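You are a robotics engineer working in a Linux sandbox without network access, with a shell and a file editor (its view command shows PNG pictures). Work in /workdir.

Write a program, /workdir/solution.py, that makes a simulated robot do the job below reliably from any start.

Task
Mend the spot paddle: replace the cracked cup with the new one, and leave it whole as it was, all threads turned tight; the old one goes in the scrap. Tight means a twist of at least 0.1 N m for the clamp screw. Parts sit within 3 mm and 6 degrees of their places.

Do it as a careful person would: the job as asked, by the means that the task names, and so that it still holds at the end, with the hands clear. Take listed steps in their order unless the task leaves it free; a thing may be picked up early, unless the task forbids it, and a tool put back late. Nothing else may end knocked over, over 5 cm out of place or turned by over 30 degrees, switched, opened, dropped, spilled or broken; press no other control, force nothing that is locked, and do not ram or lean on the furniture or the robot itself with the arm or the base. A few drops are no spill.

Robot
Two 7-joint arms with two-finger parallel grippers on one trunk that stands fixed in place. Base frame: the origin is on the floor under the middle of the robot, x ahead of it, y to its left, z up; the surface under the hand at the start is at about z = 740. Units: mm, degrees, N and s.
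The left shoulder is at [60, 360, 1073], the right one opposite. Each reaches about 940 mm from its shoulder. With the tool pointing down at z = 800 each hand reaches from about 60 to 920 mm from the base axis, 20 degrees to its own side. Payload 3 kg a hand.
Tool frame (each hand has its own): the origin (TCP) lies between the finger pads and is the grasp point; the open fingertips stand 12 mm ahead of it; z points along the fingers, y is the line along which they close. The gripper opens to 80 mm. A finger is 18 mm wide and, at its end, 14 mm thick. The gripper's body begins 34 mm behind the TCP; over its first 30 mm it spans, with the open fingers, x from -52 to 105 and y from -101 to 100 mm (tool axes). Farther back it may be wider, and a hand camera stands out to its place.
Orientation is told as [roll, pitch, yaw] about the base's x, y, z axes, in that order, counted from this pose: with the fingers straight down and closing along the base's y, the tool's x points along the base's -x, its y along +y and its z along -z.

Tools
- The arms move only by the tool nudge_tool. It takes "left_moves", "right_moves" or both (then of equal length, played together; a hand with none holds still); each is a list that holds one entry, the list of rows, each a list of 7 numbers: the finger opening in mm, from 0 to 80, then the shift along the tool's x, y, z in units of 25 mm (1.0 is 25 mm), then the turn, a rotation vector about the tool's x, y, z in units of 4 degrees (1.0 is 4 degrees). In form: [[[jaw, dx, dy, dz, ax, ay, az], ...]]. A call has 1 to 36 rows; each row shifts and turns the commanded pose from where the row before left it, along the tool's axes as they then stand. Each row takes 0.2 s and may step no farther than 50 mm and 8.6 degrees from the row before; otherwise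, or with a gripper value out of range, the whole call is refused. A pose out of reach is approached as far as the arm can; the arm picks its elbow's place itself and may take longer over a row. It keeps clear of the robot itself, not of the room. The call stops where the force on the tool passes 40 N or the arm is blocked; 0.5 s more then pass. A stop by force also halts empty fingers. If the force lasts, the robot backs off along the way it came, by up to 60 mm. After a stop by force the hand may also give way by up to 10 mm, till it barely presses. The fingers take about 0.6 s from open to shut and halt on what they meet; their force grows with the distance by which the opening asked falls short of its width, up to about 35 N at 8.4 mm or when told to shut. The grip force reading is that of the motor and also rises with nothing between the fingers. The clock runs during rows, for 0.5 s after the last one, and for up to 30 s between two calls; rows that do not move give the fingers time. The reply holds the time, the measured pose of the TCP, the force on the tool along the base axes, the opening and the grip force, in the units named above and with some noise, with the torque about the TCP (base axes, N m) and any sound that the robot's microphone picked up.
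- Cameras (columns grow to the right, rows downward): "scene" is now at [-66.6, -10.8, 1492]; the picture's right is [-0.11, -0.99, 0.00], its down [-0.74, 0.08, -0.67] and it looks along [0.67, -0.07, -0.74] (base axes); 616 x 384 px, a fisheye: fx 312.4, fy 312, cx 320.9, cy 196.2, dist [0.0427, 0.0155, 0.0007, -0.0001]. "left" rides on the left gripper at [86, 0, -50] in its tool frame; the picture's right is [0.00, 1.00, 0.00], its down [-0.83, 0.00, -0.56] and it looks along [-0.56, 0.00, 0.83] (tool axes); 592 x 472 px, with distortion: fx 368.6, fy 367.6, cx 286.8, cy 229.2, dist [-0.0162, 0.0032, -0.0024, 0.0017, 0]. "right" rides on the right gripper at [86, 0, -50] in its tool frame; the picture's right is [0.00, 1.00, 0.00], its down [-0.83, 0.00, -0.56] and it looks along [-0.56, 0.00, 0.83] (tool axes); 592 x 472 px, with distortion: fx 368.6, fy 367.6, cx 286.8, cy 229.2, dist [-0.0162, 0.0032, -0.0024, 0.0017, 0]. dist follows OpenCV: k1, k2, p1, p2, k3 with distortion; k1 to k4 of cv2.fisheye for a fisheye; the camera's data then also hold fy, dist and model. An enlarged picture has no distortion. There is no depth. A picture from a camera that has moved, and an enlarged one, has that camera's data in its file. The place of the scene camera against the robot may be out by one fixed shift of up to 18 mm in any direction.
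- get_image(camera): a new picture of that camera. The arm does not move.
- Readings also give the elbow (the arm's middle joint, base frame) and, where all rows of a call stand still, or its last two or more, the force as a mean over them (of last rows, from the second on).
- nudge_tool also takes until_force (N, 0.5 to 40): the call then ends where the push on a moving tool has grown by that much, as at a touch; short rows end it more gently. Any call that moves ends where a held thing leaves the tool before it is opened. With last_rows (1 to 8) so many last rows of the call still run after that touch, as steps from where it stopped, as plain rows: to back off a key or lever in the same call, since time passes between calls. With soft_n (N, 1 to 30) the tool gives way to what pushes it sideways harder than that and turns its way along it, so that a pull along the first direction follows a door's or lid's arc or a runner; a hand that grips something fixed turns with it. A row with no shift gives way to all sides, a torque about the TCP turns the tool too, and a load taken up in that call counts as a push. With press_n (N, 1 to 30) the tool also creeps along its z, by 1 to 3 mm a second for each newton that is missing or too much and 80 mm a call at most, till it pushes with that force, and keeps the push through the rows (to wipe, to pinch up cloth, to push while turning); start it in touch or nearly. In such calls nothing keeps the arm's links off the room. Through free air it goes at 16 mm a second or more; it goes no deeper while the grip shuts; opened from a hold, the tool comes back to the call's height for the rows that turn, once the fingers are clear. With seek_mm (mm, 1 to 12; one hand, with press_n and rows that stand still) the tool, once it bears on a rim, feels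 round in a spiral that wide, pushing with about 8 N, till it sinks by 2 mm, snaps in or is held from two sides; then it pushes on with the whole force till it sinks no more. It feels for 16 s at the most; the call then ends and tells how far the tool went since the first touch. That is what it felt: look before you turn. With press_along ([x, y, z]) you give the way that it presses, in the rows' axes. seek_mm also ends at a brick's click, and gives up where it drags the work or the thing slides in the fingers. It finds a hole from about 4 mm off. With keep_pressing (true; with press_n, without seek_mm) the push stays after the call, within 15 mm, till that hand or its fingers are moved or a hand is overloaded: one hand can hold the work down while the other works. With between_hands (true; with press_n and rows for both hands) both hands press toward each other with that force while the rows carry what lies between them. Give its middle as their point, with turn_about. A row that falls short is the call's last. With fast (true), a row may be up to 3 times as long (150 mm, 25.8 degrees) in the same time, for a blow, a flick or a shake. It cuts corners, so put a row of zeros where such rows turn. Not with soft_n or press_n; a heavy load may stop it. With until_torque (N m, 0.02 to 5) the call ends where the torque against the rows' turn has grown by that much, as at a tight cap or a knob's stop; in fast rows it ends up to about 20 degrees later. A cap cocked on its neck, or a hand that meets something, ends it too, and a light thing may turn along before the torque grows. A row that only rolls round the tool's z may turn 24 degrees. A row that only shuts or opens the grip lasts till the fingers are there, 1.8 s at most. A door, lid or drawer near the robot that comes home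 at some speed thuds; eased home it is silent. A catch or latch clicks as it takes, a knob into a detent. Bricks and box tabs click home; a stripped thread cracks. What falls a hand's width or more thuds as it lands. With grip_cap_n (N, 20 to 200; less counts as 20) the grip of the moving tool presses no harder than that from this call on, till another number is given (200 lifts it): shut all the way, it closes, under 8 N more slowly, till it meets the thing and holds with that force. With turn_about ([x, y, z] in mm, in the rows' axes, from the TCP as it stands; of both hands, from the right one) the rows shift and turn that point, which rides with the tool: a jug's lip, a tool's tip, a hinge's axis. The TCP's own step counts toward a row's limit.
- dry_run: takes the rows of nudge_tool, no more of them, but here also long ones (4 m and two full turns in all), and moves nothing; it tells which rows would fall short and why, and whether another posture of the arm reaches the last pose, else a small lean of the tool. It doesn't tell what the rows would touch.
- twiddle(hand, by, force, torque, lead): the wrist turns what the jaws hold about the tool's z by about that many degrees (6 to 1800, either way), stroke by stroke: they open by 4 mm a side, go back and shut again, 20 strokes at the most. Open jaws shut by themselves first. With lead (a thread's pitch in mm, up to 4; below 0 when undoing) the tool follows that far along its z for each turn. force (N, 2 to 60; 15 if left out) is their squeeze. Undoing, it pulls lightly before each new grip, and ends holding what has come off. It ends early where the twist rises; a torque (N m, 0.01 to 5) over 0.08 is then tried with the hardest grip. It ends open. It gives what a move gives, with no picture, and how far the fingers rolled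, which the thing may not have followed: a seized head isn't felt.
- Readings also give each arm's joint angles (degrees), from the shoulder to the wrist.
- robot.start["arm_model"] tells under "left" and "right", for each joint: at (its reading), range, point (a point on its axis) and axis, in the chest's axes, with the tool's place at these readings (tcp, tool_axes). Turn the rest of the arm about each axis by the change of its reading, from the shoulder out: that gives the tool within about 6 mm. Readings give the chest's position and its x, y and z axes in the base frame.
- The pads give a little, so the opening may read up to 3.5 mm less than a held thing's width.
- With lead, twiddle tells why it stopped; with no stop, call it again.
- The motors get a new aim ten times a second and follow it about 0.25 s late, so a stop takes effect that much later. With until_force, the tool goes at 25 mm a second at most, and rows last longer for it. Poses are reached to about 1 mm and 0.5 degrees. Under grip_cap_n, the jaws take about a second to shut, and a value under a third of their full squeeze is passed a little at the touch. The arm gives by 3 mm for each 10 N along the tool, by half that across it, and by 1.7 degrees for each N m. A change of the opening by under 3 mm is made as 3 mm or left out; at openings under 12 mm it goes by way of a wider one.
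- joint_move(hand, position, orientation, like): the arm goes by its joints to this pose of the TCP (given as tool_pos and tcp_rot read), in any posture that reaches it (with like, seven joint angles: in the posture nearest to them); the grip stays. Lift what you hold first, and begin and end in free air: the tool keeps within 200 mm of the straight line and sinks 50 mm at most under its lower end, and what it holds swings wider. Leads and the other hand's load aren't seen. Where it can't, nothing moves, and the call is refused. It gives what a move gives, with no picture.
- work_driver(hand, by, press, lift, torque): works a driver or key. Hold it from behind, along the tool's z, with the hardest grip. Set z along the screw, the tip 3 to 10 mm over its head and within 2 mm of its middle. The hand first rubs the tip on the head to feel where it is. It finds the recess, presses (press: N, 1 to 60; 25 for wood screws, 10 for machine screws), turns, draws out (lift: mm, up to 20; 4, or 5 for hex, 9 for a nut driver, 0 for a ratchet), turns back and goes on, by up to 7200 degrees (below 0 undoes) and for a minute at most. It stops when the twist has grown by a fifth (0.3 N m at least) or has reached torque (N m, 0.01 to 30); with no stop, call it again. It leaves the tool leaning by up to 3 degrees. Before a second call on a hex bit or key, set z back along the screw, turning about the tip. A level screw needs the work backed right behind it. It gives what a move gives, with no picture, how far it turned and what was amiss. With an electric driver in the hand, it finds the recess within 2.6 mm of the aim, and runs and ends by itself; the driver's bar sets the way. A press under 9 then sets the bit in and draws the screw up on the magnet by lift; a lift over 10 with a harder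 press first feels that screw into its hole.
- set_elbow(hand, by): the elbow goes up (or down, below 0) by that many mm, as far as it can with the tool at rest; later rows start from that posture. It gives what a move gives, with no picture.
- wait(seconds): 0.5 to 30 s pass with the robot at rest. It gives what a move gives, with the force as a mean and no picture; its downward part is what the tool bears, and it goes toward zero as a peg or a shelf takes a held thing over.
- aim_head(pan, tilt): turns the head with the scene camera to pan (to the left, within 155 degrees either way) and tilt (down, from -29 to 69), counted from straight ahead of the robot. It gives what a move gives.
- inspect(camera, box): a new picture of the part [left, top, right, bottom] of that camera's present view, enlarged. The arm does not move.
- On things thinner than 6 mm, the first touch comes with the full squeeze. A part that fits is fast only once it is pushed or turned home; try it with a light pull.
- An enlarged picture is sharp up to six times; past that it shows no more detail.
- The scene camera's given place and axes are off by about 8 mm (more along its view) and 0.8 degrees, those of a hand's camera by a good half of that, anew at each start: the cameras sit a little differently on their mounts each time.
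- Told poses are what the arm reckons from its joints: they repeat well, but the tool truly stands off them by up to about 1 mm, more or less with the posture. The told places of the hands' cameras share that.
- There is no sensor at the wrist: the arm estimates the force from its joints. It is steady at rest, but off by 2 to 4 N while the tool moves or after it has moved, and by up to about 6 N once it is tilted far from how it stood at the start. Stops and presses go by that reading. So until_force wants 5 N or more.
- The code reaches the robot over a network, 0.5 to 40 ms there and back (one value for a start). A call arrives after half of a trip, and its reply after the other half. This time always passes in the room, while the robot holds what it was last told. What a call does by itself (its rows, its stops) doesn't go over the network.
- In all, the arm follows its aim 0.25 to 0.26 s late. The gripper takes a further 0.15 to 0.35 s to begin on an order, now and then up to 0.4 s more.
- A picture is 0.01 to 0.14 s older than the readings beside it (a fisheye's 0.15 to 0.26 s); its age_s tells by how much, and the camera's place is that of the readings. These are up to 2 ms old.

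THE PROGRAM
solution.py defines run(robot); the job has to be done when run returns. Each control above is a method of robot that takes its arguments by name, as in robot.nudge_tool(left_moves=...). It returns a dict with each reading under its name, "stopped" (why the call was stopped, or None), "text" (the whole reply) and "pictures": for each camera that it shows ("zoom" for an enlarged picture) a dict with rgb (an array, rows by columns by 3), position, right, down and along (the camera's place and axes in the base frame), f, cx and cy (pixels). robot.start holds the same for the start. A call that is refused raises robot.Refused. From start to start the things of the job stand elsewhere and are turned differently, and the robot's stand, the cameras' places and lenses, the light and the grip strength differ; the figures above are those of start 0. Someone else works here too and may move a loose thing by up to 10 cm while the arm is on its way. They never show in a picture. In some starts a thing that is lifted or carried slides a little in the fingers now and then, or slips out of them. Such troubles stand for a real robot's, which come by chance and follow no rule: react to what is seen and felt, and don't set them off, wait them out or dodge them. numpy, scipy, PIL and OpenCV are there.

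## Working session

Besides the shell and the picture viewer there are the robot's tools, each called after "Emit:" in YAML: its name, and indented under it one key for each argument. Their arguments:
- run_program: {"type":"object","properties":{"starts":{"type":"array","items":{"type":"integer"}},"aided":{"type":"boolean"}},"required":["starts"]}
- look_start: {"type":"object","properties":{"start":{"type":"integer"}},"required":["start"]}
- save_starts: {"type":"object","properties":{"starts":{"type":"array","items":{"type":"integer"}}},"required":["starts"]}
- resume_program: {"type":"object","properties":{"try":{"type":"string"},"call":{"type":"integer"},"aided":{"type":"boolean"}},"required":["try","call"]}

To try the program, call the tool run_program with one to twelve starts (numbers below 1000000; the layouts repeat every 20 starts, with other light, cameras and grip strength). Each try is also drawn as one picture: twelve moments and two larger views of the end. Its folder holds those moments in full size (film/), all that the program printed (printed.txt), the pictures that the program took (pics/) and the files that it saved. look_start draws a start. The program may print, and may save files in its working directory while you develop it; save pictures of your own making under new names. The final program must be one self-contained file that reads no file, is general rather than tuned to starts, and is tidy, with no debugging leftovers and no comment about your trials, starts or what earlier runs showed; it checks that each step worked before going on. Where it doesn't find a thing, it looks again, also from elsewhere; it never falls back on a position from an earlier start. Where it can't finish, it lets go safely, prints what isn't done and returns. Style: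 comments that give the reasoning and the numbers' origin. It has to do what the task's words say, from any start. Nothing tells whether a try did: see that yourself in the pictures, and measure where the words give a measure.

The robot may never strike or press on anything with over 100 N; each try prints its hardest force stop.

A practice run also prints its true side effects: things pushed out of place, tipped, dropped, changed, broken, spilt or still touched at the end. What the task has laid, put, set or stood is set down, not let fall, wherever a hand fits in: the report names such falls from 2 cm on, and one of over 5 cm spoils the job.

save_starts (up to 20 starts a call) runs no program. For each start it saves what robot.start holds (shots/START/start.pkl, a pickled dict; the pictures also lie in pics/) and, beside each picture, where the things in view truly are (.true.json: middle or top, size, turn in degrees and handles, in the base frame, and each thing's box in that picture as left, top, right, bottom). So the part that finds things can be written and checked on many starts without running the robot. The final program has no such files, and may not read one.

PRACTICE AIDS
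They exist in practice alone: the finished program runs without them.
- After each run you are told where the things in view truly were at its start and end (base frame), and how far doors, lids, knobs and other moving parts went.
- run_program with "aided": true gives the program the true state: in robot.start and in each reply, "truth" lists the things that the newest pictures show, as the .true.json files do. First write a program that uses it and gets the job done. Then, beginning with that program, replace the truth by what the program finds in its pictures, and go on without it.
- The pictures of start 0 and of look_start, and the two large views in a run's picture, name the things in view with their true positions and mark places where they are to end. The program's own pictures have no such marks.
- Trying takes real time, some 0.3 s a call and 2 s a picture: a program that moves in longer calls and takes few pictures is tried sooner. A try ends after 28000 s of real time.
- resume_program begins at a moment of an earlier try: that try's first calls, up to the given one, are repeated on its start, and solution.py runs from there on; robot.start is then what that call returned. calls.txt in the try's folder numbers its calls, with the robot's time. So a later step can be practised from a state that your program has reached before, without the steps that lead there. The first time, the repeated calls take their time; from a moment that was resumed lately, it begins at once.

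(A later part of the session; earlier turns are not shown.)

```bash
cd /workdir && grep -h "TORQUE\|TWIDDLE" runs/034_start*/log.txt | cut -c1-330; for s in 182 183 184 185 186 188 189 191; do echo == $s; grep -v "^  " runs/034_start$s/log.txt | awk '/STAGED/{n=NR} {a[NR]=$0} END{for(i=n;i<=NR&&i<n+14;i++)print a[i]}' | cut -c1-190; done
```

```text
TWIDDLE the twist at the wrist rose to the torque asked for 22.0 2 [(86.0, 173.0), (-130.0, 140.0)]
TORQUE 173.0 173.0 net 0.027 [[0.0, 0.03, -0.06, -0.11, -0.09, 0.0], [-0.08, -0.15, 0.05, -0.01, 0.05, -0.03, -0.12, -0.06, -0.05, -0.04, -0.06, -0.08, -0.06, 0.03], [-0.12, -0.06, -0.13, -0.1, -0.05, -0.09]]
TWIDDLE the twist at the wrist rose to the torque asked for 58.0 2 [(86.0, 174.0), (14.0, 124.0)]
TORQUE 124.0 123.0 net 0.096 [[-0.09, -0.03, 0.0, -0.1, -0.13, -0.24], [-0.08, -0.01, -0.05, 0.01, -0.13, -0.03, -0.12, 0.01, 0.0, 0.0, 0.13, 0.03, -0.05, -0.01], [-0.09, -0.13, -0.04, -0.16, -0.01, -0.12]]
TWIDDLE the twist at the wrist rose to the torque asked for 2.0 2 [(-14.0, 151.0), (-230.0, 124.0)]
TORQUE 151.0 153.0 net 0.165 [[-0.09, -0.13, -0.16, -0.2, -0.22, -0.32], [-0.06, 0.01, -0.1, 0.03, -0.04, 0.07, 0.0, 0.02, -0.06, 0.02, 0.09, 0.02, 0.01, 0.08], [0.09, 0.01, 0.05, -0.01, -0.06, -0.18]]
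TWIDDLE the twist at the wrist rose to the torque asked for 2.0 2 [(-15.0, 154.0), (-87.0, 148.0)]
TORQUE 148.0 148.0 net 0.011 [[-0.11, -0.09, -0.12, -0.09, -0.09, -0.14], [0.01, -0.1, -0.14, -0.1, -0.1, -0.05, -0.05, -0.06, 0.02, -0.14, -0.15, -0.07, 0.01, 0.09], [-0.08, -0.18, -0.08, 0.05, -0.05, 0.08]]
TWIDDLE the twist at the wrist rose to the torque asked for 2.0 2 [(37.0, -168.0), (-181.0, 129.0)]
TORQUE -168.0 -169.0 net 0.071 [[0.05, 0.13, 0.12, 0.03, 0.05, 0.09], [0.16, 0.16, 0.17, 0.05, 0.1, 0.19, -0.01, 0.11, 0.09, 0.13, 0.04, -0.1, -0.12, 0.04], [0.17, 0.1, -0.19, -0.21, -0.08, -0.05]]
TWIDDLE the twist at the wrist rose to the torque asked for 2.0 2 [(37.0, -168.0), (-35.0, 152.0)]
TORQUE 152.0 152.0 net 0.054 [[-0.12, -0.05, -0.03, -0.05, -0.06, 0.11], [0.07, 0.01, -0.15, -0.15, -0.01, 0.0, -0.02, -0.03, 0.06, 0.07, 0.07, 0.1, 0.08, 0.03], [0.02, -0.16, -0.06, -0.03, -0.03, 0.04]]
TWIDDLE the twist at the wrist rose to the torque asked for 41.0 2 [(-15.0, -156.0), (-230.0, 129.0)]
TORQUE -156.0 -156.0 net 0.053 [[-0.1, -0.12, -0.16, -0.05, -0.03, -0.07], [0.03, -0.03, 0.0, -0.02, 0.03, -0.08, -0.1, -0.08, -0.05, -0.12, -0.02, 0.03, 0.14, 0.07], [-0.09, -0.06, -0.1, -0.03, -0.09, -0.08]]
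TWIDDLE the twist at the wrist rose to the torque asked for 2.0 2 [(-17.0, -156.0), (-89.0, 102.0)]
TORQUE 102.0 102.0 net 0.036 [[-0.1, -0.02, 0.02, -0.16, -0.04, -0.09], [-0.01, 0.0, 0.0, 0.1, -0.08, -0.04, 0.1, 0.0, -0.02, 0.05, -0.1, -0.02, -0.04, 0.02], [-0.01, 0.0, -0.02, -0.05, 0.0, 0.01]]
== 182
STAGED drop at row 7 of 17
!! Trying again: the new cup slipped out of the fingers.
> find left new cup
SEEK v33 new cup (array([630.2, 143.8, 786.8, -34.2,  -0. ,   0.3]), [0.67, 0.85], 'ERR [ 0.2  1.3 -1. ] yaw 1.3 tilt 34/35') 2.8
FIT v34 new cup True 0.84 0.89 at [629.8 142.1 787.5 -34.7   0.1  -0.7] moved [ 25.5  36.9 -56.5 -34.9   0.2  -1. ] ERR [-0.2  0.2 -0.4] yaw 0.3 tilt 35/35
> confirm left new cup carrier [ 0.  0. 41.  0.  0.  0.]
FIT v35 carrier True 0.74 1.00 at [554.8  50.3 748.1   0.    0.    0.1] moved [ 0.2  0.2  0.  -0.   0.  -0.1] ERR [-0.2  0.2 -0.4] yaw 0.1 tilt 0/0
!! Trying again: the hand did not get to the new cup.
> confirm left new cup carrier [ 0.  0. 41.  0.  0.  0.]
FIT v36 carrier True 0.69 1.00 at [554.8  50.1 748.    0.    0.    0.1] moved [ 0.  -0.2 -0.   0.  -0.  -0. ] ERR [-0.2  0.  -0.4] yaw 0.1 tilt 0/0
!! Trying again: the hand did not get to the new cup.
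> confirm left new cup carrier [ 0.  0. 41.  0.  0.  0.]
FIT v37 carrier True 0.70 1.00 at [554.6  50.  748.1   0.    0.1   0.1] moved [-0.2 -0.1  0.  -0.   0.  -0. ] ERR [-0.4 -0.  -0.3] yaw 0.1 tilt 0/0
!! Trying again: the hand did not get to the new cup.
== 183
STAGED drop at row 1 of 14
!! Trying again: the clamp bar slipped out of the fingers.
> find left clamp bar
SEEK v19 clamp bar (array([390.8,  47.6, 761.8, -67.2, -81.8, -59.2]), [0.46, 0.99], 'ERR [ -5.9  -7.  -29.9] yaw -78.2 tilt 99/55') 2.1
FIT v20 clamp bar False 0.43 0.99 at [387.8  45.2 761.8 -68.  -80.6 -60.2] moved [  2.2 -49.6 -64.8 -68.1 -80.5 -60.5] ERR [ -8.9  -9.4 -29.9] yaw -79.4 tilt 98/55
SEEK v21 clamp bar (array([355.2,  58.6, 754.8,   2.1,   2.2, -89.3]), [0.51, 0.99], 'ERR [-40.8  -0.6 -31.7] yaw -87.3 tilt 3/55') 2.4
FIT v22 clamp bar False 0.41 0.97 at [354.4  58.  753.    1.3   1.4 -89.2] moved [-31.1 -36.6 -73.6   1.4   1.4 -89.5] ERR [-41.5  -1.2 -33.5] yaw -87.2 tilt 2/55
SEEK v23 clamp bar (array([379.4,  57.3, 764.1,  57.2,  74.3, -66.4]), [0.42, 0.97], 'ERR [-15.8  -6.1 -26.6] yaw -78.0 tilt 87/55') 2.2
FIT v24 clamp bar False 0.39 0.94 at [379.2  54.  762.8  58.4  73.8 -65.8] moved [ -6.3 -40.7 -63.8  58.7  73.6 -65.9] ERR [-16.   -9.4 -28. ] yaw -78.4 tilt 87/55
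SEEK v25 clamp bar (array([676.3, 156.5, 762.1, -61.6,  90.4,  46.1]), [0.7, 0.96], 'ERR [281.9 101.5 -30.1] yaw 69.8 tilt 105/55') 2.4
FIT v26 clamp bar False 0.50 0.97 at [677.6 154.8 763.4 -61.9  90.3  47.6] moved [292.6  58.6 -62.5 -61.6  90.3  47.4] ERR [283.2  99.9 -28.7] yaw 70.8 tilt 105/55
SEEK v27 clamp bar (array([359.6,  58.9, 765. ,  69.1, -53.5,  71.7]), [0.55, 0.99], 'ERR [-35.9  -4.5 -25.3] yaw -83.3 tilt 80/55') 2.3
FIT v28 clamp bar False 0.37 0.92 at [361.   56.7 766.7  69.  -54.   71. ] moved [-24.6 -37.9 -60.   68.8 -54.3  70.8] ERR [-34.6  -6.7 -23.6] yaw -84.0 tilt 81/55
SEEK v29 clamp bar (array([377.8, -58.4, 760.5,  72.2, -69.4,  67.4]), [0.38, 1.0], 'ERR [ -18.2 -121.9  -30.7] yaw -87.4 tilt 92/55') 2.3
== 184
STAGED drop at row 1 of 14
!! Trying again: the clamp bar slipped out of the fingers.
> find left clamp bar
SEEK v24 clamp bar (array([485.3, -46.3, 759.9,  57.4,  64.6, -66.9]), [0.44, 1.0], 'ERR [ -7.1 -12.7 -28.3] yaw -73.3 tilt 80/50') 2.3
FIT v25 clamp bar True 0.81 1.00 at [ 504.2 -100.9  787.7    0.1    0.5   -0.2] moved [ 17.8 -95.8 -39.8   0.    0.6   0.1] ERR [ 11.2 -62.9   3.2] yaw 8.8 tilt 1/50
> confirm left clamp bar carrier [ 0.  0. 49.  0.  0.  0.]
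!! Giving up: the clamp bar lies so that it cannot be grasped. Not done: take the clamp bar off; take the pad strip off; scrap the cracked cup; fit the new cup; fit the pad strip; fit the cl
== 185
STAGED drop at row 6 of 14
!! Trying again: the clamp bar slipped out of the fingers.
> find left clamp bar
SEEK v19 clamp bar (array([389.6,   8.2, 757.3,  -9.6,  15.3,  86.5]), [0.48, 1.0], 'ERR [ 16.  -98.6   1.6] yaw 86.7 tilt 16/9') 2.3
FIT v20 clamp bar False 0.51 1.00 at [390.2   6.3 749.3 -12.6  13.8  89.2] moved [  19.5 -133.8  -59.8  -12.4   13.6   89.3] ERR [  16.2 -100.4   -6.4] yaw 89.8 tilt 17/9
SEEK v21 clamp bar (array([368.1,  24.5, 766.4,  50.7, -50.1,  78.7]), [0.51, 1.0], 'ERR [ -5.9 -87.6   8.3] yaw 89.6 tilt 65/9') 2.1
FIT v22 clamp bar False 0.32 0.98 at [371.5  16.3 768.9  50.3 -50.3  77.7] moved [   0.8 -123.8  -40.2   50.4  -50.5   77.6] ERR [ -2.6 -95.8  10.8] yaw 88.6 tilt 65/9
SEEK v23 clamp bar (array([647.4,  88.3, 742.2,  -0.1,  -2. ,  -1.7]), [0.56, 1.0], 'ERR [273.2 -19.7 -13.3] yaw -1.7 tilt 2/9') 2.3
FIT v24 clamp bar True 0.94 1.00 at [405.3 -50.9 787.6  -0.1   0.6  -0.2] moved [  34.6 -191.1  -21.7    0.1    0.6   -0.2] ERR [  31.3 -158.9   32.1] yaw -0.2 tilt 1/9
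> confirm left clamp bar carrier [ 0.  0. 49.  0.  0.  0.]
!! Giving up: the clamp bar lies so that it cannot be grasped. Not done: take the clamp bar off; take the pad strip off; scrap the cracked cup; fit the new cup; fit the pad strip; fit the cl
== 186
STAGED drop at row 5 of 12
!! Trying again: the clamp bar slipped out of the fingers.
> find left clamp bar
SEEK v48 clamp bar None 2.3
FIT v49 clamp bar True 0.96 1.00 at [455.  -50.1 787.3  -0.1  -0.7   0.3] moved [  8.7 -46.8 -38.1  -0.2  -1.    0.1] ERR [ 24.9 -97.1  33.8] yaw 18.3 tilt 1/6
> confirm left clamp bar carrier [ 0.  0. 49.  0.  0.  0.]
!! Giving up: the clamp bar lies so that it cannot be grasped. Not done: fit the clamp bar; do up the left screw; do up the right screw; press the cover on.
== 188
STAGED drop at row 1 of 14
!! Trying again: the clamp bar slipped out of the fingers.
> find left clamp bar
SEEK v19 clamp bar (array([479.5, -47.7, 759. ,  56. ,  66.3, -63.8]), [0.52, 0.98], 'ERR [-18.7 -10.1 -33.3] yaw -78.1 tilt 81/58') 2.1
FIT v20 clamp bar False 0.45 1.00 at [479.1 -49.9 757.2  55.9  66.5 -63.4] moved [ -7.8 -44.3 -70.1  55.6  66.9 -63. ] ERR [-19.1 -12.3 -35.1] yaw -77.7 tilt 81/58
SEEK v21 clamp bar (array([480.7, -42.1, 756.5,  -7.7,  16.8,  85.9]), [0.47, 0.99], 'ERR [-17.8   1.1 -32.2] yaw 86.9 tilt 17/58') 2.2
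FIT v22 clamp bar False 0.46 1.00 at [480.7 -43.3 757.8  -8.7  15.9  89.6] moved [ -6.2 -37.6 -69.5  -8.5  15.9  90.2] ERR [-17.9  -0.  -30.9] yaw -89.3 tilt 16/58
SEEK v23 clamp bar (array([457.7, -54.4, 760.8, -63.7, -75.4, -63. ]), [0.43, 1.0], 'ERR [-42.   -8.  -32.3] yaw -80.5 tilt 92/58') 2.3
FIT v24 clamp bar False 0.47 0.97 at [458.5 -57.1 763.1 -64.3 -74.5 -65.1] moved [-28.3 -51.6 -64.1 -63.8 -74.5 -64.7] ERR [-40.  -11.6 -28. ] yaw -84.3 tilt 91/54
SEEK v25 clamp bar (array([753.5,  13.4, 743.1,  -0.8,  -3.4,  -0.1]), [0.58, 1.0], 'ERR [255.2  54.5 -43.4] yaw -1.1 tilt 4/54') 2.2
FIT v26 clamp bar False 0.49 0.99 at [753.4  13.7 743.8  -0.1  -3.5  -0.2] moved [265.9  21.7 -83.7   0.1  -3.4   0.3] ERR [255.1  54.7 -42.7] yaw -1.2 tilt 3/54
SEEK v27 clamp bar (array([ 273.1, -218.7,  773.4,  -29.7,  -36.7,   73.5]), [0.42, 0.94], 'ERR [-228.  -177.7  -14.4] yaw 72.0 tilt 44/54') 2.3
FIT v28 clamp bar False 0.25 0.74 at [ 271.5 -220.2  773.8  -29.2  -38.9   68.7] moved [-213.8 -216.4  -53.6  -28.8  -39.1   69.1] ERR [-229.7 -179.2  -14. ] yaw 65.3 tilt 46/54
SEEK v29 clamp bar (array([ 486.7, -168.4,  761.2,  -67. ,  -66.6,  -70.7]), [0.53, 1.0], 'ERR [ -11.3 -122.9  -29.5] yaw 88.9 tilt 87/54') 2.3
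== 189

> calibrate right
> calibrate left
SEEK v1 scrap tray (array([ 577.6, -140.6,  746.3,    1. ,   -1. , -179.6]), [0.67, 0.97], 'ERR [ 2.4 -0.5 -1.4] yaw 0.4 tilt 1/0') 1.1
FIT v2 scrap tray True 0.63 0.97 at [ 579.  -139.8  748.    -0.     0.  -179.6]  ERR [4.  0.2 0.3] yaw 0.4 tilt 0/0
SEEK v3 new cup (array([635.6, 203. , 769.6,  -0.1,  -0.8,   0.4]), [0.75, 1.0], 'ERR [-0.3  2.7 -1.8] yaw 0.4 tilt 1/0') 0.8
FIT v4 new cup True 0.79 1.00 at [634.5 202.3 770.7  -0.   -0.    0.5]  ERR [-1.5  1.9 -0.2] yaw 0.5 tilt 0/0
> bring left screw cover board [-122.  190.    8.    0.    0.    0.]
FIT v5 carrier True 0.88 0.89 at [455.4   0.3 748.    0.1  -0.    0.5] moved [ 0.1  0.2 -0.1  0.1 -0.   0. ] ERR [ 0.3  0.  -0.5] yaw 0.5 tilt 0/0
> pick left screw cover [  0.    0.   14.  127.3 127.3   0. ]
> put left board [-122.  190.    8.    0.    0.    0.]
HELD v6 screw cover 0.92 [ 0.3  0.3 -0.1  0.1 -0.3  0.1] ERR [-0.7  0.1  0.4] yaw 0.5 tilt 0/0
FIT v7 screw cover True 0.97 0.72 at [361.5 188.7 755.9   0.   -0.    0.5] moved [-0.1 -0.6 -0.   0.  -0.  -0.1] ERR [ 0.5 -0.3 -0.2] yaw 0.5 tilt 0/0
> spin left screw -1 21
== 191
STAGED drop at row 8 of 15
!! Trying again: the screw cover slipped out of the fingers.
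> find left screw cover
SEEK v6 screw cover (array([252.3, 139.5, 752. ,   0.1, -90.8,   0.3]), [0.86, 0.8], 'ERR [-0.7 -0.5  0.9] yaw 0.2 tilt 91/90') 1.7
FIT v7 screw cover False 0.73 0.71 at [252.  139.5 750.8   0.1 -89.2   0.2] moved [-59.9  -0.3 -46.   -0.2 -89.    0.2] ERR [-0.9 -0.5 -0.1] yaw 0.2 tilt 89/90
SEEK v8 screw cover (array([251.9, 139.1, 751.5,   0. , -90.7,   0.4]), [0.84, 0.75], 'ERR [-1.1 -0.9  0.4] yaw 0.3 tilt 91/90') 1.6
FIT v9 screw cover False 0.75 0.97 at [252.  139.4 751.4   0.1 -88.6   0.3] moved [-59.9  -0.4 -45.4  -0.2 -88.4   0.3] ERR [-0.9 -0.6  0.6] yaw 0.2 tilt 89/90
SEEK v10 screw cover None 0.3
SEEK v11 screw cover (array([251.5, 140.7, 750.9,   0.2, -89.4,  -0.2]), [0.84, 0.95], 'ERR [-1.4  0.7 -0. ] yaw 0.0 tilt 89/90') 1.5
FIT v12 screw cover True 0.84 0.70 at [252.2 139.5 750.9   0.2 -89.1  -0. ] moved [-59.7  -0.4 -45.9  -0.1 -88.9  -0. ] ERR [-0.8 -0.5  0. ] yaw 0.1 tilt 89/90
> confirm left screw cover carrier [ 0.  0. 59.  0.  0.  0.]
!! Giving up: the screw cover lies so that it cannot be grasped. Not done: take the cover off; take the left screw out; take the right screw out; take the clamp bar off; take the pad strip o
```

```bash
cd /workdir && ls runs | awk -F_ '{a[$1]=a[$1]" "$2} END{for(k in a)print k, a[k]}' | sort | cut -c1-120; grep -il "torq\|twist" runs/0[0-2]*/printed.txt | head -30
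```

```text
002  start0
003  start0
004  start0
005  start0
006  start1 start10 start2 start3 start4 start5 start6 start7 start8 start9
007  start0
008  start0
009  start0
010  start0
011  start0
012  start0
013  start0
014  start0
015  start0
016  start0
017  start0
018  start0
019  start0
020  start0
021  start0
022  start100
023  start100
024  start101 start102 start103 start104 start105 start106 start107 start108 start109 start110 start111 start112
025  start100
026  start100
027  start120 start121 start124 start132
028  start120 start121 start123 start124 start132 start135
029  start123
030  start123
031  start140 start141 start142 start143 start144 start145 start146 start147 start148 start152 start153 start158
032  start152
033  start160 start161 start162 start163 start164 start165 start166 start167 start168 start169 start172 start178
034  start180 start181 start182 start183 start184 start185 start186 start187 start188 start189 start190 start191
runs/002_start0/printed.txt
runs/003_start0/printed.txt
runs/004_start0/printed.txt
runs/005_start0/printed.txt
runs/014_start0/printed.txt
runs/020_start0/printed.txt
runs/025_start100/printed.txt
runs/026_start100/printed.txt
```

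```bash
cd /workdir && grep -n "" runs/034_start181/log.txt | awk '/bring right left screw carrier/{f=1} f' | head -90 | cut -c1-200
```

```text
354:> bring right left screw carrier [ 0. 36. 62.  0.  0.  0.]
355:> confirm right left screw carrier [ 0. 36. 62.  0.  0.  0.]
356:  313 604.8 l [421.3, 560.2, 1050.3] [-0.1, -0.1, -0.1] F[1.5, 2.1, -1.0] gap 34.2 j7 -41.8  
357:  314 608.7 r [504.9, -13.2, 886.4] [0.0, -0.2, 45.1] F[-0.3, 1.6, -1.1] gap 80.0 j7 -1.8  
358:FIT v57 carrier True 0.84 0.96 at [505.1 -50.2 748.    0.1  -0.1  -0.3] moved [ 0.1 -0.6  0.1  0.  -0.1 -0.3] ERR [ 0.  -0.1 -0.4] yaw -0.3 tilt 0/0
359:  316 611.4 r [465.1, -184.0, 830.8] [0.0, 0.1, 0.1] F[1.1, 2.1, -0.5] gap 18.1 j7 25.1  
360:FIT v58 stand True 0.82 1.00 at [ 465.4 -207.5  747.8   -0.     0.     0.2] moved [ 0.1 -0.8 -0.  -0.   0.   0. ] 
361:> pick right left screw [  0.    0.   12.9   0.  180.    0. ]
362:  318 612.8 r [464.9, -184.9, 802.2] [0.0, 0.1, 0.1] F[1.4, 1.6, 0.4] gap 18.1 j7 25.9  
363:  319 615.3 r [465.3, -185.2, 787.8] [0.0, 0.0, 0.1] F[2.3, 1.0, 1.6] gap 18.1 j7 26.3  
364:  320 616.0 r [465.2, -185.2, 787.8] [0.0, 0.1, 0.1] F[2.3, 1.0, 1.6] gap 18.1 j7 26.3  
365:  321 620.2 r [465.2, -185.2, 785.3] [-0.1, 0.0, 0.1] F[0.0, 1.0, 8.5] gap 18.1 j7 26.7  
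366:  322 621.3 r [465.1, -185.3, 785.3] [0.0, 0.1, 0.1] F[2.2, 2.0, 0.4] gap 18.1 j7 26.4  
367:  323 622.4 r [465.0, -185.1, 786.4] [0.0, 0.1, 0.1] F[2.5, 1.6, 0.5] gap 9.2 j7 26.4  
368:  324 623.3 r [465.0, -185.3, 794.7] [0.0, 0.1, 0.1] F[2.3, 1.3, -0.3] gap 9.2 j7 26.2  
369:  325 624.2 r [465.1, -185.3, 803.3] [0.0, 0.1, 0.1] F[1.2, 1.5, -0.8] gap 9.2 j7 25.9  
370:  326 625.1 r [465.0, -185.1, 812.5] [0.0, 0.1, 0.1] F[1.8, 1.3, -1.2] gap 9.2 j7 25.6  
371:  327 626.0 r [464.9, -185.0, 821.4] [0.0, 0.1, 0.1] F[3.5, 1.7, -1.2] gap 9.2 j7 25.3  
372:> put right carrier [ 0. 36. 62.  0.  0.  0.]
373:  328 628.9 r [505.0, -14.6, 857.7] [-0.1, 0.1, 44.4] F[0.9, 0.8, -0.8] gap 9.2 j7 0.2  
374:HELD v59 left screw 0.85 [-0.3  0.1 -0.1 -0.1  0.1  0. ] ERR [0.1 0.2 0.7] yaw -36.6 tilt 0/0
375:FIT v60 carrier True 0.84 0.97 at [505.3 -50.2 748.    0.1  -0.   -0.4] moved [ 0.3 -0.1 -0.1  0.   0.  -0.1] ERR [ 0.3 -0.1 -0.5] yaw -0.4 tilt 0/0
376:  331 630.4 r [505.7, -14.9, 847.6] [-0.1, 0.1, 44.4] F[1.9, 0.7, 0.0] gap 9.2 j7 0.5  
377:  332 631.3 r [505.8, -13.6, 844.8] [-0.1, 0.1, 44.4] F[1.3, 0.5, -1.0] gap 9.2 j7 0.7  
378:  333 634.8 r [505.7, -13.4, 823.6] [-0.1, 0.1, 44.4] F[2.6, 2.8, -1.1] gap 9.0 j7 1.5  
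379:  334 635.9 r [505.2, -14.2, 823.7] [-0.1, 0.1, 44.9] F[1.6, 0.9, -0.2] gap 18.0 j7 1.0  
380:  335 637.2 r [505.7, -13.6, 853.6] [-0.1, 0.0, 44.9] F[2.8, 0.6, -0.7] gap 18.0 j7 -0.1  
381:  336 640.6 r [505.9, -13.9, 864.3] [0.1, 0.3, 134.8] F[2.7, 0.2, 0.2] gap 18.0 j7 -82.6  
382:FIT v61 left screw True 0.74 1.00 at [505.6 -14.7 810.    0.1  -0.1  44.6] moved [-0.2 -0.3 -0.   0.   0.  -0. ] ERR [ 0.6 -0.6  0.6] yaw -24.4 tilt 0/0
383:FIT v62 carrier True 0.82 0.92 at [504.7 -49.9 747.9  -0.   -0.1  -0.5] moved [-0.6  0.3 -0.  -0.1 -0.1 -0.1] ERR [-0.4  0.3 -0.6] yaw -0.5 tilt 0/0
384:> spin left screw 1 21
385:> straddle left screw 130
386:  338 641.7 r [506.0, -14.0, 864.4] [0.1, 0.3, 134.7] F[2.8, 0.2, 0.2] gap 18.0 j7 -82.6  
387:  339 642.8 r [505.0, -13.5, 863.0] [0.1, 0.3, 129.4] F[0.5, 0.7, 0.2] gap 18.0 j7 -77.6  
388:FIT v63 carrier True 0.82 0.95 at [504.9 -50.  748.   -0.   -0.2  -0.5] moved [ 0.2 -0.1  0.1  0.  -0.1  0. ] ERR [-0.2  0.2 -0.5] yaw -0.5 tilt 0/0
389:  341 644.6 r [504.3, -13.9, 829.8] [0.1, 0.3, 129.5] F[0.8, -0.7, 1.3] gap 18.0 j7 -75.3  
390:  342 646.3 r [505.3, -13.3, 820.8] [0.1, 0.3, 129.5] F[1.3, 0.3, 0.8] gap 18.0 j7 -74.7  
391:  343 647.0 r [505.2, -13.4, 820.8] [0.1, 0.3, 129.5] F[1.4, 0.3, 0.7] gap 18.0 j7 -74.7  
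392:  344 651.1 r [505.1, -13.7, 818.2] [0.0, 0.2, 129.5] F[-0.3, -0.1, 8.4] gap 18.1 j7 -74.6  
393:  345 652.2 r [504.6, -13.8, 819.5] [0.1, 0.2, 129.4] F[1.2, 2.0, 0.7] gap 18.0 j7 -74.6  
394:  346 652.9 r [504.5, -13.8, 818.6] [0.1, 0.3, 129.5] F[1.1, 2.2, 0.5] gap 18.0 j7 -74.6  
395:  347 654.0 r [504.6, -13.7, 818.6] [0.1, 0.2, 129.5] F[1.4, 2.5, 0.4] gap 9.8 j7 -74.6  
396:  348 663.5 r [504.4, -13.6, 819.0] [-0.2, 0.3, 129.4] F[1.4, -0.5, -0.5] gap 9.8 j7 -74.8  
397:  349 673.0 r [504.6, -13.7, 819.0] [-0.1, 0.2, 129.8] F[0.3, -0.7, 0.0] gap 9.8 j7 -74.5  
398:  350 682.5 r [504.7, -13.6, 819.6] [0.0, 0.3, 129.7] F[-0.7, 0.2, 1.0] gap 9.6 j7 -74.5  
399:  351 692.8 r [504.4, -13.2, 819.5] [0.0, 0.2, 129.5] F[-1.9, 3.5, -1.3] gap 9.6 j7 -74.7  
400:  352 702.5 r [504.4, -13.3, 818.4] [-0.3, 0.2, 129.4] F[1.0, 2.1, 0.7] gap 9.8 j7 -74.6  
401:  353 712.4 r [504.6, -13.5, 818.8] [0.0, 0.1, 129.9] F[1.0, -0.6, 1.0] gap 9.0 j7 -74.6  
402:  354 722.1 r [504.5, -13.5, 818.8] [-0.2, 0.3, 129.4] F[1.6, -0.7, 1.2] gap 9.0 j7 -74.1  
403:  355 723.2 r [504.4, -13.5, 818.8] [-0.2, 0.3, 129.5] F[1.2, -0.1, 1.3] gap 18.0 j7 -74.1  
404:  356 724.1 r [504.2, -13.6, 830.8] [-0.2, 0.3, 129.4] F[1.1, 1.8, 0.8] gap 18.0 j7 -74.8  
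405:  357 725.0 r [504.6, -13.2, 830.8] [-0.2, 0.3, 129.4] F[1.3, 1.8, 0.9] gap 0.0 j7 -74.8  
406:  358 725.7 r [504.9, -13.2, 824.4] [-0.2, 0.3, 129.4] F[0.9, 1.9, 0.6] gap 0.0 j7 -74.4  
407:  359 729.6 r [504.9, -13.1, 822.4] [-0.3, 0.4, 129.4] F[-1.3, 0.7, 8.5] gap 0.0 j7 -74.2  
408:  360 730.9 r [504.4, -13.6, 848.5] [-0.2, 0.3, 129.4] F[1.6, 1.0, -0.6] gap 0.0 j7 -76.0  
409:PROUD 0.5 grip 32.5
410:> spin left screw 1 6
411:> straddle left screw 130
412:  361 732.0 r [504.4, -13.7, 848.5] [-0.2, 0.3, 129.4] F[1.8, 1.1, -0.5] gap 18.0 j7 -76.0  
413:  362 733.4 r [504.7, -13.4, 862.7] [-0.2, 0.3, 129.4] F[3.1, 0.9, -0.4] gap 18.0 j7 -77.1  
414:FIT v64 carrier True 0.78 0.96 at [504.9 -49.6 747.9   0.   -0.1   0.2] moved [ 0.   0.4 -0.1  0.1  0.   0.7] ERR [-0.2  0.2 -0.6] yaw 0.2 tilt 0/0
415:  364 735.1 r [505.1, -13.5, 829.4] [-0.1, -0.1, 130.5] F[0.3, 1.9, 0.0] gap 18.0 j7 -76.3  
416:  365 736.8 r [505.1, -13.3, 821.3] [-0.1, -0.1, 130.5] F[2.2, 2.0, -0.5] gap 18.0 j7 -75.7  
417:  366 737.5 r [505.3, -13.2, 820.4] [-0.1, -0.1, 130.4] F[1.8, 1.7, -0.6] gap 18.0 j7 -75.7  
418:  367 741.4 r [505.3, -13.1, 818.2] [0.0, 0.0, 130.4] F[-0.6, 0.5, 6.5] gap 18.1 j7 -75.4  
419:  368 742.5 r [505.0, -13.2, 819.6] [-0.1, -0.1, 130.4] F[0.8, 2.3, -1.1] gap 18.0 j7 -75.6  
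420:  369 743.2 r [504.9, -13.2, 818.6] [-0.1, -0.1, 130.4] F[0.5, 2.7, -1.2] gap 18.0 j7 -75.5  
421:  370 744.4 r [504.5, -13.5, 818.9] [0.0, -0.1, 130.4] F[-1.1, 0.7, -0.5] gap 9.0 j7 -75.5  
422:  371 754.0 r [504.8, -13.8, 818.7] [-0.2, 0.2, 130.4] F[-0.2, -0.5, 1.9] gap 9.0 j7 -75.4  
423:  372 763.8 r [505.1, -14.2, 818.2] [0.1, 0.0, 130.2] F[2.1, -1.1, 0.5] gap 9.4 j7 -76.0  
424:  373 775.0 r [505.1, -14.1, 818.7] [0.1, -0.1, 125.5] F[1.5, 1.5, 0.0] gap 17.1 j7 -71.8 the twist at the wrist rose to the torque asked for 
425:TWIDDLE the twist at the wrist rose to the torque asked for 2.0 2 [(-14.0, 151.0), (-230.0, 124.0)]
426:  374 775.6 r [505.1, -14.1, 818.7] [0.1, -0.1, 125.5] F[1.4, 1.4, -0.1] gap 17.1 j7 -71.8  
427:  375 777.0 r [504.7, -14.5, 847.7] [0.1, -0.1, 125.5] F[0.8, 1.9, 0.6] gap 17.1 j7 -73.7  
428:> straddle left screw 130
429:  376 777.6 r [504.7, -14.3, 847.7] [0.1, -0.1, 125.5] F[0.8, 1.9, 0.7] gap 17.1 j7 -73.7  
430:  377 779.0 r [505.1, -13.7, 863.2] [0.1, -0.1, 130.0] F[1.1, 2.3, -1.6] gap 17.1 j7 -78.7  
431:FIT v65 carrier True 0.75 0.96 at [504.9 -49.7 747.8   0.   -0.2   0.3] moved [-0.  -0.1 -0.  -0.  -0.   0. ] ERR [-0.2  0.1 -0.7] yaw 0.3 tilt 0/0
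432:  379 780.7 r [504.5, -13.7, 830.4] [0.1, -0.1, 130.0] F[2.8, 1.1, 1.1] gap 17.1 j7 -76.5  
433:  380 782.6 r [504.8, -13.9, 821.0] [-0.1, 0.4, 130.5] F[1.8, -0.1, 1.2] gap 17.1 j7 -75.7  
434:  381 783.3 r [504.7, -13.9, 820.9] [-0.1, 0.4, 130.5] F[1.7, -0.1, 1.2] gap 17.1 j7 -75.7  
435:  382 787.4 r [504.5, -13.7, 818.1] [-0.1, 0.4, 130.5] F[0.1, -1.9, 8.9] gap 17.2 j7 -75.5  
436:  383 788.5 r [504.4, -13.7, 819.5] [-0.1, 0.4, 130.5] F[1.8, 0.2, 1.7] gap 17.1 j7 -75.6  
437:  384 789.2 r [504.8, -13.8, 818.4] [-0.1, 0.4, 130.5] F[1.7, 0.1, 1.1] gap 17.1 j7 -75.5  
438:  385 789.9 r [504.8, -13.8, 818.4] [-0.1, 0.4, 130.5] F[1.7, 0.3, 1.2] gap 17.1 j7 -75.5  
439:  386 790.6 r [504.7, -13.9, 818.4] [-0.4, 0.3, 127.7] F[2.3, 0.5, 0.7] gap 17.1 j7 -73.1  
440:  387 791.3 r [504.7, -14.0, 818.3] [-0.4, 0.3, 125.4] F[1.8, 0.9, 0.4] gap 17.1 j7 -71.0  
441:  388 792.0 r [504.7, -14.1, 818.3] [-0.3, 0.3, 123.0] F[1.3, 0.4, 0.0] gap 17.1 j7 -68.9  
442:  389 792.7 r [504.7, -14.1, 818.2] [-0.3, 0.3, 120.2] F[1.7, 0.2, -0.1] gap 17.1 j7 -66.5  
443:  390 793.4 r [504.6, -14.2, 818.2] [-0.3, 0.3, 117.9] F[0.8, 0.3, 1.1] gap 17.1 j7 -64.4  
```

```bash
cd /workdir && for r in 014_start0 020_start0 025_start100 026_start100; do echo == $r; grep -i "torq\|twist" runs/$r/printed.txt | head -14 | cut -c1-260; done; ls runs/026_start100 runs/020_start0 | head -30; head -c 1500 runs/026_start100/printed.txt
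```

```text
== 014_start0
0.1  the twist at the wrist rose to the torque asked for {'stopped': 'the twist at the wrist rose to the torque asked for', 'time': 710.8, 'fingers rolled': 2.0, 'strokes': 2} [0.0, 0.1, 79.9] -82.0 -91.0
== 020_start0
{'stopped': 'the twist has grown', 'time': 110.6, 'turned': 5.0}
l 110.6 [456.8, 85.0, 989.0] [-0.2, 0.2, -25.3] e [  1.8  -1.  -13. ] F [1.5, 0.5, -0.3] T [0.13, 0.11, 0.14] gap 32.7 34.8 the twist has grown 
== 025_start100
TWIST 0 [0.16, 0.16, 0.1] 49.6 49.6 50.1
TWIST 1 [-0.03, -0.03, -0.03] 50.1 50.2 50.2
TWIST 2 [-0.01, 0.02, -0.03] 50.2 50.2 50.2
TWIST 3 [0.08, 0.01, 0.03] 49.9 50.0 50.0
TWIST 4 [0.04, 0.12, 0.03] 50.0 50.0 50.0
TWIST 5 [0.06, 0.01, -0.01] 50.1 50.1 50.1
TWIST 6 [0.1, 0.14, 0.06] 50.1 50.2 50.2
== 026_start100
45 0.12 170.3 [454.6, 86.1, 819.1] [-0.1, 0.0, 107.0] 16.9 [] | the twist at the wrist rose to the torque asked for {'fingers rolled': 21.0, 'strokes': 2}
45 0.12 184.2 [454.8, 85.7, 820.0] [0.1, 0.3, 105.6] 16.1 [] | the twist at the wrist rose to the torque asked for {'fingers rolled': 19.0, 'strokes': 2}
45 0.1 207.2 [454.7, 86.4, 819.2] [0.1, 0.2, 107.1] 16.9 [] | the twist at the wrist rose to the torque asked for {'fingers rolled': 20.0, 'strokes': 2}
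45 0.12 251.6 [454.3, 86.5, 819.9] [0.1, 0.4, 117.8] 16.9 [] | the twist at the wrist rose to the torque asked for {'fingers rolled': 11.0, 'strokes': 2}
45 0.12 264.8 [454.9, 86.0, 820.0] [0.0, 0.0, 113.1] 16.1 [] | the twist at the wrist rose to the torque asked for {'fingers rolled': 10.0, 'strokes': 2}
45 0.12 278.3 [454.5, 86.5, 820.0] [-0.1, 0.0, 109.8] 16.1 [] | the twist at the wrist rose to the torque asked for {'fingers rolled': 11.0, 'strokes': 2}
45 0.12 291.5 [453.8, 87.9, 819.6] [0.0, 0.0, 110.9] 16.1 [] | the twist at the wrist rose to the torque asked for {'fingers rolled': 10.0, 'strokes': 2}
runs/020_start0:
calls.txt
film
film.png
h1.pkl
h1.png
h1z.pkl
h1z.png
h2.pkl
h2.png
h2z.pkl
h2z.png
pics
printed.txt
solution.py

runs/026_start100:
calls.txt
film
film.png
printed.txt
solution.py
45 0.12 170.3 [454.6, 86.1, 819.1] [-0.1, 0.0, 107.0] 16.9 [] | the twist at the wrist rose to the torque asked for {'fingers rolled': 21.0, 'strokes': 2}
45 0.12 184.2 [454.8, 85.7, 820.0] [0.1, 0.3, 105.6] 16.1 [] | the twist at the wrist rose to the torque asked for {'fingers rolled': 19.0, 'strokes': 2}
45 0.2 192.3 [453.5, 86.2, 819.4] [-0.1, -0.1, 85.0] 16.4 [] | None {'fingers rolled': 45.0, 'strokes': 1}
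45 0.1 207.2 [454.7, 86.4, 819.2] [0.1, 0.2, 107.1] 16.9 [] | the twist at the wrist rose to the torque asked for {'fingers rolled': 20.0, 'strokes': 2}
45 0.12 229.6 [454.5, 86.4, 819.9] [0.0, -0.2, 84.8] 16.1 [] | None {'fingers rolled': 45.0, 'strokes': 1}
45 0.12 238.0 [454.6, 86.0, 819.4] [0.2, 0.3, 85.3] 17.2 [] | None {'fingers rolled': 45.0, 'strokes': 1}
45 0.12 251.6 [454.3, 86.5, 819.9] [0.1, 0.4, 117.8] 16.9 [] | the twist at the wrist rose to the torque asked for {'fingers rolled': 11.0, 'strokes': 2}
45 0.12 264.8 [454.9, 86.0, 820.0] [0.0, 0.0, 113.1] 16.1 [] | the twist at the wrist rose to the torque asked for {'fingers rolled': 10.0, 'strokes': 2}
45 0.12 278.3 [454.5, 86.5, 820.0] [-0.1, 0.0, 109.8] 16.1 [] | the twist at the wrist rose to the torque asked for {'fingers rolled': 11.0, 'strokes': 2}
45 0.12 291.5 [453.8, 87.9, 819.6] [0.0, 0.0, 110.9] 16.1 [] | the twist at the wrist rose to the torque asked for {'fingers rolled': 10.0, 'strokes': 2}
```

```bash
cd /workdir && cat runs/026_start100/solution.py | tail -30; cat runs/020_start0/solution.py | tail -40; cat runs/020_start0/printed.txt | cut -c1-220 | tail -20; cat runs/014_start0/printed.txt | cut -c1-260| tail -30
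```

```text
    def move(self, goal, stride=10, rest=0, free=True, **options):
        """Goes straight to a pose nearby; `rest` more rows let the arm settle."""
        yaw = self.yaw + wrap(heading(goal) - self.yaw)
        steps = self.line(self.aim, self.yaw, goal, yaw, stride)
        return self.send(steps + [(self.jaw, np.zeros(6))] * rest, free, **options)

    def travel(self, goal, height, stride=35):
        """Goes up to that height, across, and down to the pose."""
        height = max(height, min(self.aim[2, 3], goal[2, 3]))
        start, end = (raised(T, max(0, height - T[2, 3])) for T in (self.aim, goal))
        yaw = self.wrist_yaw(goal)
        steps = self.line(self.aim, self.yaw, start, self.yaw, 20)
        steps += self.line(start, self.yaw, end, yaw, stride)
        steps += self.line(end, yaw, goal, yaw, 20)
        return self.send(steps + [(self.jaw, np.zeros(6))] * 2, free=True)

    def grip(self, jaw):
        return self.send([(jaw, np.zeros(6))])
def run(robot):
    a=Arm(robot,'right'); a.jaw=18; T=raised(a.pose,-0.5); 
    def tw(by,tq,force=35):
        a.move(T,2); r=robot.twiddle(hand='right',by=by,force=force,torque=tq,lead=1 if by>0 else -1); a.reply=r; a.set_aim(a.pose)
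        t=[t for t in r.get('truth',[]) if t['name']=='clamp screw' and t['centre'][1]>60]
        print(by,tq,r['time'],r['right_tool_pos'],r['right_tcp_rot'],r['right_finger_gap'],t and t[0]['yaw'],'|',r['stopped'],{k:v for k,v in r.items() if not k.startswith(('left','right','chest','head','text','truth','pictures','time','stopped'))})
    tw(45,.12); tw(45,.12); tw(45,.2); tw(45,.1)
    a.move(T,2); a.move(turned(T,-80),2); a.grip(0); lead=-20/360
    a.send(([(0,[0,0,lead,0,0,-20])]*4+[(18,np.zeros(6))]+[(18,[0,0,-lead,0,0,20])]*4+[(0,np.zeros(6))])*2); a.grip(18)
    for i in range(6): tw(45,.12)
    a.move(raised(a.aim,40))
    def zoom(s,c,box,name=None):
        r=s.r.inspect(camera=c,box=[int(b) for b in box]); s.T=r.get('truth',[]); p=r['pictures']['zoom']
        p['tool']={h:s.pose(h) for h in('left','right')}; p['truth']=s.T; p['cam']=c
        if name: s.save(name,p)
        return p
    def lookat(s,h,target,dist,rpy,**kw):
        R=rpy2R(rpy); cam=np.array(target,float)-dist*(R@np.array([-.562,0,.827]))
        return s.go(h,cam-R@np.array([86,0,-50.]),R,**kw)
    def grip(s,h,jaw,n=1,**kw): return s.send(h,[[float(jaw),0,0,0,0,0,0]]*n,**kw)
    def rel(s,h,d,**kw):
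        p,R=s.cmd[h]; return s.go(h,p+np.array(d,float),R,**kw)
    def wait(s,t,h='left'):
        s.last=s.r.wait(seconds=t); s.say(h); return s.last
    def truth(s,names=None):
        for t in s.last.get('truth',[]):
            if 'centre' in t and (names is None or any(n in t['name'] for n in names)): print('   T',t['name'],t['centre'],t['yaw'],t['tilt'],t['foot_top_z'])
    def find(s,name):
        return [t for t in s.last.get('truth',[]) if t['name']==name]
    def to(s,h,p,rpy=None,**kw):
        # re-sync from the measured pose, then move, then correct once
        R=s.cmd[h][1] if rpy is None else rpy2R(rpy)
        s.cmd[h]=s.pose(h); s.go(h,p,R,**kw); s.cmd[h]=s.pose(h)
    def down(s,h,p,rpy,**kw):
        s.cmd[h]=s.pose(h); return s.go(h,p,rpy,**kw)
    def shots(s,h,target,views,name,box=(150,110,420,350)):
        q=s.quiet; s.quiet=True
        for i,(d,rpy) in enumerate(views):
            s.cmd[h]=s.pose(h); s.lookat(h,target,d,rpy); s.grip(h,s.jaw[h],2); s.img(h,f'{name}{i}'); s.zoom(h,box,f'{name}{i}z')
        s.quiet=q
def run(robot):
    b=Bot(robot); h='left'
    b.jaw['right']=0
    b.send(h,[[50,1/25,0,9/25,0,-3.3/4,0]])
    b.grip(h,0); b.truth(['driver']); b.grip('right',60); b.truth(['driver'])
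    p,R=b.pose('right'); b.go('right',p-100*R[:,2])
    b.rel(h,[0,0,50]); b.to('right',[450,-400,1000],[0,0,0])
    b.to(h,[455,86,1030],[0,0,0]); b.down(h,[455,86,1002],[0,0,0],step=4); b.grip(h,0,2); b.img(h,'h1'); b.zoom(h,(230,100,350,196),'h1z'); b.truth(['driver','clamp screw'])
    def rep(l): print({k:v for k,v in l.items() if not k.startswith(('left_','right_','chest','head','text','truth','pictures','left j','right j'))}); b.say(h); b.truth(['driver','clamp screw','carrier'])
    b.last=robot.work_driver(hand=h,by=30,press=10,lift=4,torque=0.2); rep(b.last)
    b.img(h,'h2'); b.zoom(h,(230,100,350,196),'h2z')
l 78.0 [479.3, -81.2, 992.1] [0.1, -3.2, 59.8] e [ 0.3 -0.6 -0.3] F [-0.2, 0.6, -0.4] T [0.11, -0.03, 0.03] gap 50.4 0.0  
l 79.6 [479.8, -81.2, 992.2] [0.0, -3.2, 59.8] e [ 0.8 -0.6 -0.2] F [0.62, -0.13, -0.06] T [0.17, -0.01, 0.05] gap 32.7 35.1  
   T cross screwdriver [480.0, -80.0, 912.0] 27.0 90 [810.0, 1014.0]
r 80.9 [479.9, -80.1, 950.1] [16.7, -90.0, 43.1] e [-0.1  0.   0. ] F [-1.87, 5.72, 3.72] T [-0.51, 0.23, -0.52] gap 60.2 0.1  
   T cross screwdriver [480.0, -80.0, 912.0] 31.0 90 [810.0, 1014.0]
r 82.1 [430.0, -167.3, 950.5] [29.7, -89.8, 30.1] e [ 0.4 -0.8  0.4] F [-1.2, 6.1, 1.9] T [-0.21, 0.2, -0.48] gap 60.2 0.0  
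l 83.0 [478.8, -80.6, 1043.0] [0.0, -3.2, 59.8] e [-0.2  0.   0.6] F [0.1, -0.1, -2.1] T [0.27, -0.08, -0.13] gap 32.7 34.9  
r 86.3 [450.3, -400.4, 1000.1] [-0.3, 0.2, 0.0] e [ 0.3 -0.4  0.1] F [-0.3, 1.1, 0.1] T [-0.13, 0.21, -0.04] gap 60.2 0.1  
l 88.5 [455.9, 85.7, 1030.0] [-0.1, 0.0, 0.2] e [ 0.9 -0.3  0. ] F [1.5, -0.9, -1.7] T [-0.07, 0.01, -0.09] gap 32.7 34.9  
l 90.6 [454.9, 86.0, 1001.3] [-0.1, 0.0, -0.2] e [-0.1  0.  -0.7] F [0.9, 0.3, -0.6] T [-0.15, -0.16, -0.16] gap 32.7 35.1  
l 91.5 [454.9, 86.0, 1001.4] [-0.1, 0.0, -0.2] e [-0.1  0.  -0.6] F [0.8, 0.21, -0.66] T [-0.13, -0.18, -0.17] gap 32.7 34.6  
   T clamp screw [455.0, 86.0, 796.0] -90.0 0 [783.0, 810.0]
   T cross screwdriver [452.0, 86.0, 922.0] -176.0 87 [819.0, 1025.0]
{'stopped': 'the twist has grown', 'time': 110.6, 'turned': 5.0}
l 110.6 [456.8, 85.0, 989.0] [-0.2, 0.2, -25.3] e [  1.8  -1.  -13. ] F [1.5, 0.5, -0.3] T [0.13, 0.11, 0.14] gap 32.7 34.8 the twist has grown 
   T clamp screw [455.0, 86.0, 796.0] -105.0 0 [783.0, 810.0]
   T clamp screw [455.0, 14.0, 796.0] -90.0 0 [783.0, 810.0]
   T cross screwdriver [452.0, 87.0, 909.0] 158.0 86 [806.0, 1012.0]
   T paddle carrier [427.0, 50.0, 780.0] -90.0 0 [748.0, 811.0]
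r 619.6 [455.8, 85.1, 818.1] [0.0, 0.2, 129.9] e [0. 0. 0.] F [0.1, 0.9, 5.6] T [-0.05, 0.21, -0.11] gap 18.2 0.0  
0 shut -0.14 turned 0.02 0.01 open -0.12 -0.12 gap 9.5 [455.4, 85.0, 818.1] -74.0 -91.0
1 shut -0.11 turned -0.01 -0.03 open -0.06 -0.06 gap 9.5 [455.4, 84.4, 818.1] -75.0 -91.0
2 shut -0.16 turned -0.13 -0.16 open -0.23 -0.23 gap 9.5 [455.3, 84.4, 818.2] -76.0 -91.0
3 shut -0.14 turned 0.04 0.02 open -0.05 -0.04 gap 9.7 [455.5, 84.3, 818.1] -77.0 -91.0
4 shut -0.07 turned 0.12 0.08 open 0.03 0.04 gap 9.7 [455.5, 84.5, 818.1] -77.0 -91.0
5 shut -0.09 turned 0.09 0.08 open -0.04 -0.04 gap 9.5 [455.9, 84.5, 818.2] -79.0 -91.0
6 shut -0.22 turned -0.05 -0.07 open -0.11 -0.11 gap 9.7 [456.0, 84.6, 818.2] -80.0 -91.0
7 shut -0.08 turned -0.03 -0.05 open -0.1 -0.09 gap 9.7 [455.8, 84.8, 818.1] -81.0 -91.0
8 shut -0.16 turned 0.01 -0.04 open -0.1 -0.09 gap 9.7 [455.9, 84.8, 818.1] -83.0 -91.0
9 shut -0.1 turned -0.1 -0.1 open -0.2 -0.21 gap 9.7 [456.0, 84.9, 818.3] -83.0 -91.0
0.1  the twist at the wrist rose to the torque asked for {'stopped': 'the twist at the wrist rose to the torque asked for', 'time': 710.8, 'fingers rolled': 2.0, 'strokes': 2} [0.0, 0.1, 79.9] -82.0 -91.0
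0.15  None {'stopped': None, 'time': 718.0, 'fingers rolled': 25.0, 'strokes': 1} [-0.1, 0.1, 74.7] -82.0 -91.0
0.2  None {'stopped': None, 'time': 724.8, 'fingers rolled': 25.0, 'strokes': 1} [0.2, 0.0, 75.0] -82.0 -91.0
0.3  None {'stopped': None, 'time': 731.5, 'fingers rolled': 25.0, 'strokes': 1} [0.0, 0.0, 75.2] -82.0 -91.0
```

```bash
cd /workdir && cut -c1-150 runs/020_start0/calls.txt | tail -22; sed -n 1,45p runs/020_start0/solution.py | cut -c1-240; tail -22 runs/014_start0/solution.py | cut -c1-240
```

```text
59 70.1 s nudge_tool
60 70.1 s get_image
61 73.5 s nudge_tool
62 73.6 s get_image
63 76.7 s nudge_tool
64 76.7 s get_image
65 76.9 s get_image
66 77.0 s get_image
67 78.0 s nudge_tool
68 79.6 s nudge_tool
69 80.9 s nudge_tool
70 82.1 s nudge_tool
71 83.0 s nudge_tool
72 86.3 s nudge_tool
73 88.5 s nudge_tool
74 90.6 s nudge_tool
75 91.5 s nudge_tool
76 91.6 s get_image
77 91.8 s inspect
78 110.6 s work_driver
79 110.6 s get_image
80 110.8 s inspect
import numpy as np, cv2
from scipy.spatial.transform import Rotation as Rot
from PIL import Image
import pickle
R0=np.diag([-1.,1.,-1.])
def rpy2R(rpy): return Rot.from_euler('xyz',rpy,degrees=True).as_matrix()@R0
def R2rpy(R): return Rot.from_matrix(R@R0.T).as_euler('xyz',degrees=True)
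class Bot:
    def __init__(s,robot):
        s.r=robot; s.last=robot.start
        if 'left_tool_pos' not in s.last: s.last=robot.wait(seconds=0.5)
        s.jaw={h:(min(80,s.last[h+'_finger_gap']) if s.last[h+'_grasp_force']<5 else 0) for h in('left','right')}
        s.cmd={h:s.pose(h) for h in('left','right')}; s.quiet=False; s.T=s.last.get('truth',[])
    def pose(s,h): return np.array(s.last[h+'_tool_pos'],float), rpy2R(s.last[h+'_tcp_rot'])
    def rows(s,h,p,R,jaw,step=40,astep=8):
        p0,Ra=s.cmd[h]
        rv=Rot.from_matrix(Ra.T@R).as_rotvec(degrees=True)
        n=int(max(1,np.ceil(np.linalg.norm(p-p0)/step),np.ceil(np.linalg.norm(rv)/astep)))
        out=[]; Rc=Ra
        for i in range(n):
            d=Rc.T@(p-p0)/n
            out.append([float(jaw),*map(float,d/25),*map(float,rv/n/4)])
            Rc=Rc@Rot.from_rotvec(rv/n,degrees=True).as_matrix()
        return out
    def send(s,h,rows,**kw):
        while rows:
            part=rows[:36]; rows=rows[36:]
            s.last=s.r.nudge_tool(**{h+'_moves':[part]},**kw)
            p,R=s.cmd[h]
            for r in part:
                p=p+R@np.array(r[1:4])*25; R=R@Rot.from_rotvec(np.array(r[4:])*4,degrees=True).as_matrix()
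            s.cmd[h]=(p,R); s.jaw[h]=part[-1][0]
            if s.last['stopped'] or 'press_n' in kw or 'soft_n' in kw:
                s.cmd[h]=s.pose(h)
                if s.last['stopped']: break
        s.say(h)
        return s.last
    def go(s,h,p,rpy=None,jaw=None,step=40,astep=8,**kw):
        R=s.cmd[h][1] if rpy is None else (rpy if np.shape(rpy)==(3,3) else rpy2R(rpy))
        if jaw is not None: s.jaw[h]=jaw
        return s.send(h,s.rows(h,np.array(p,float),R,s.jaw[h],step,astep),**kw)
    def fine(s,h,p,rpy,tol=0.25,n=4):
        R=rpy if np.shape(rpy)==(3,3) else rpy2R(rpy); p=np.array(p,float)
        for i in range(n):
            pm,Rm=s.pose(h); pc,Rc=s.cmd[h]
        q=s.quiet; s.quiet=True
        for i,(d,rpy) in enumerate(views):
            s.cmd[h]=s.pose(h); s.lookat(h,target,d,rpy); s.grip(h,s.jaw[h],2); s.img(h,f'{name}{i}'); s.zoom(h,box,f'{name}{i}z')
        s.quiet=q
def run(robot):
    b=Bot(robot); h='right'
    b.say(h); b.quiet=True
    def sc(): return min(b.find('clamp screw'),key=lambda t:abs(t['centre'][1]-86))
    b.rel(h,[0,0,1.0]); b.say(h)
    def tz(): return b.last['right_wrist_torque'][2]
    for i in range(10):
        b.send(h,[[0,0,0,0,0,0,0]]); t0=tz()
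        b.send(h,[[0,0,0,0,0,0,2.5 if i<5 else 5]]*4); t1=tz(); g=b.last['right_finger_gap']; p=b.last['right_tool_pos']
        b.last=robot.wait(seconds=0.5); t2=tz()
        b.send(h,[[18,0,0,0,0,0,0]]); t3=tz()
        b.last=robot.wait(seconds=0.5); t4=tz()
        print(i,'shut',t0,'turned',t1,t2,'open',t3,t4,'gap',g,p,sc()['yaw'],b.find('paddle carrier')[0]['yaw'])
        b.send(h,[[18,0,0,0,0,0,-2.5 if i<5 else -5]]*4)
    b.send(h,[[18,0,0,0,0,0,5]]*2); b.say(h)
    for tq in (0.1,0.15,0.2,0.3):
        b.last=robot.twiddle(hand=h,by=25,force=60,torque=tq,lead=1); print(tq,b.last['text'][:700].split('time:')[0],b.last['stopped'],{k:v for k,v in b.last.items() if not k.startswith(('left','right_','chest','head','text','truth','pictu
        b.cmd[h]=b.pose(h); b.jaw[h]=18; b.go(h,b.pose(h)[0],[0,0,100])
```

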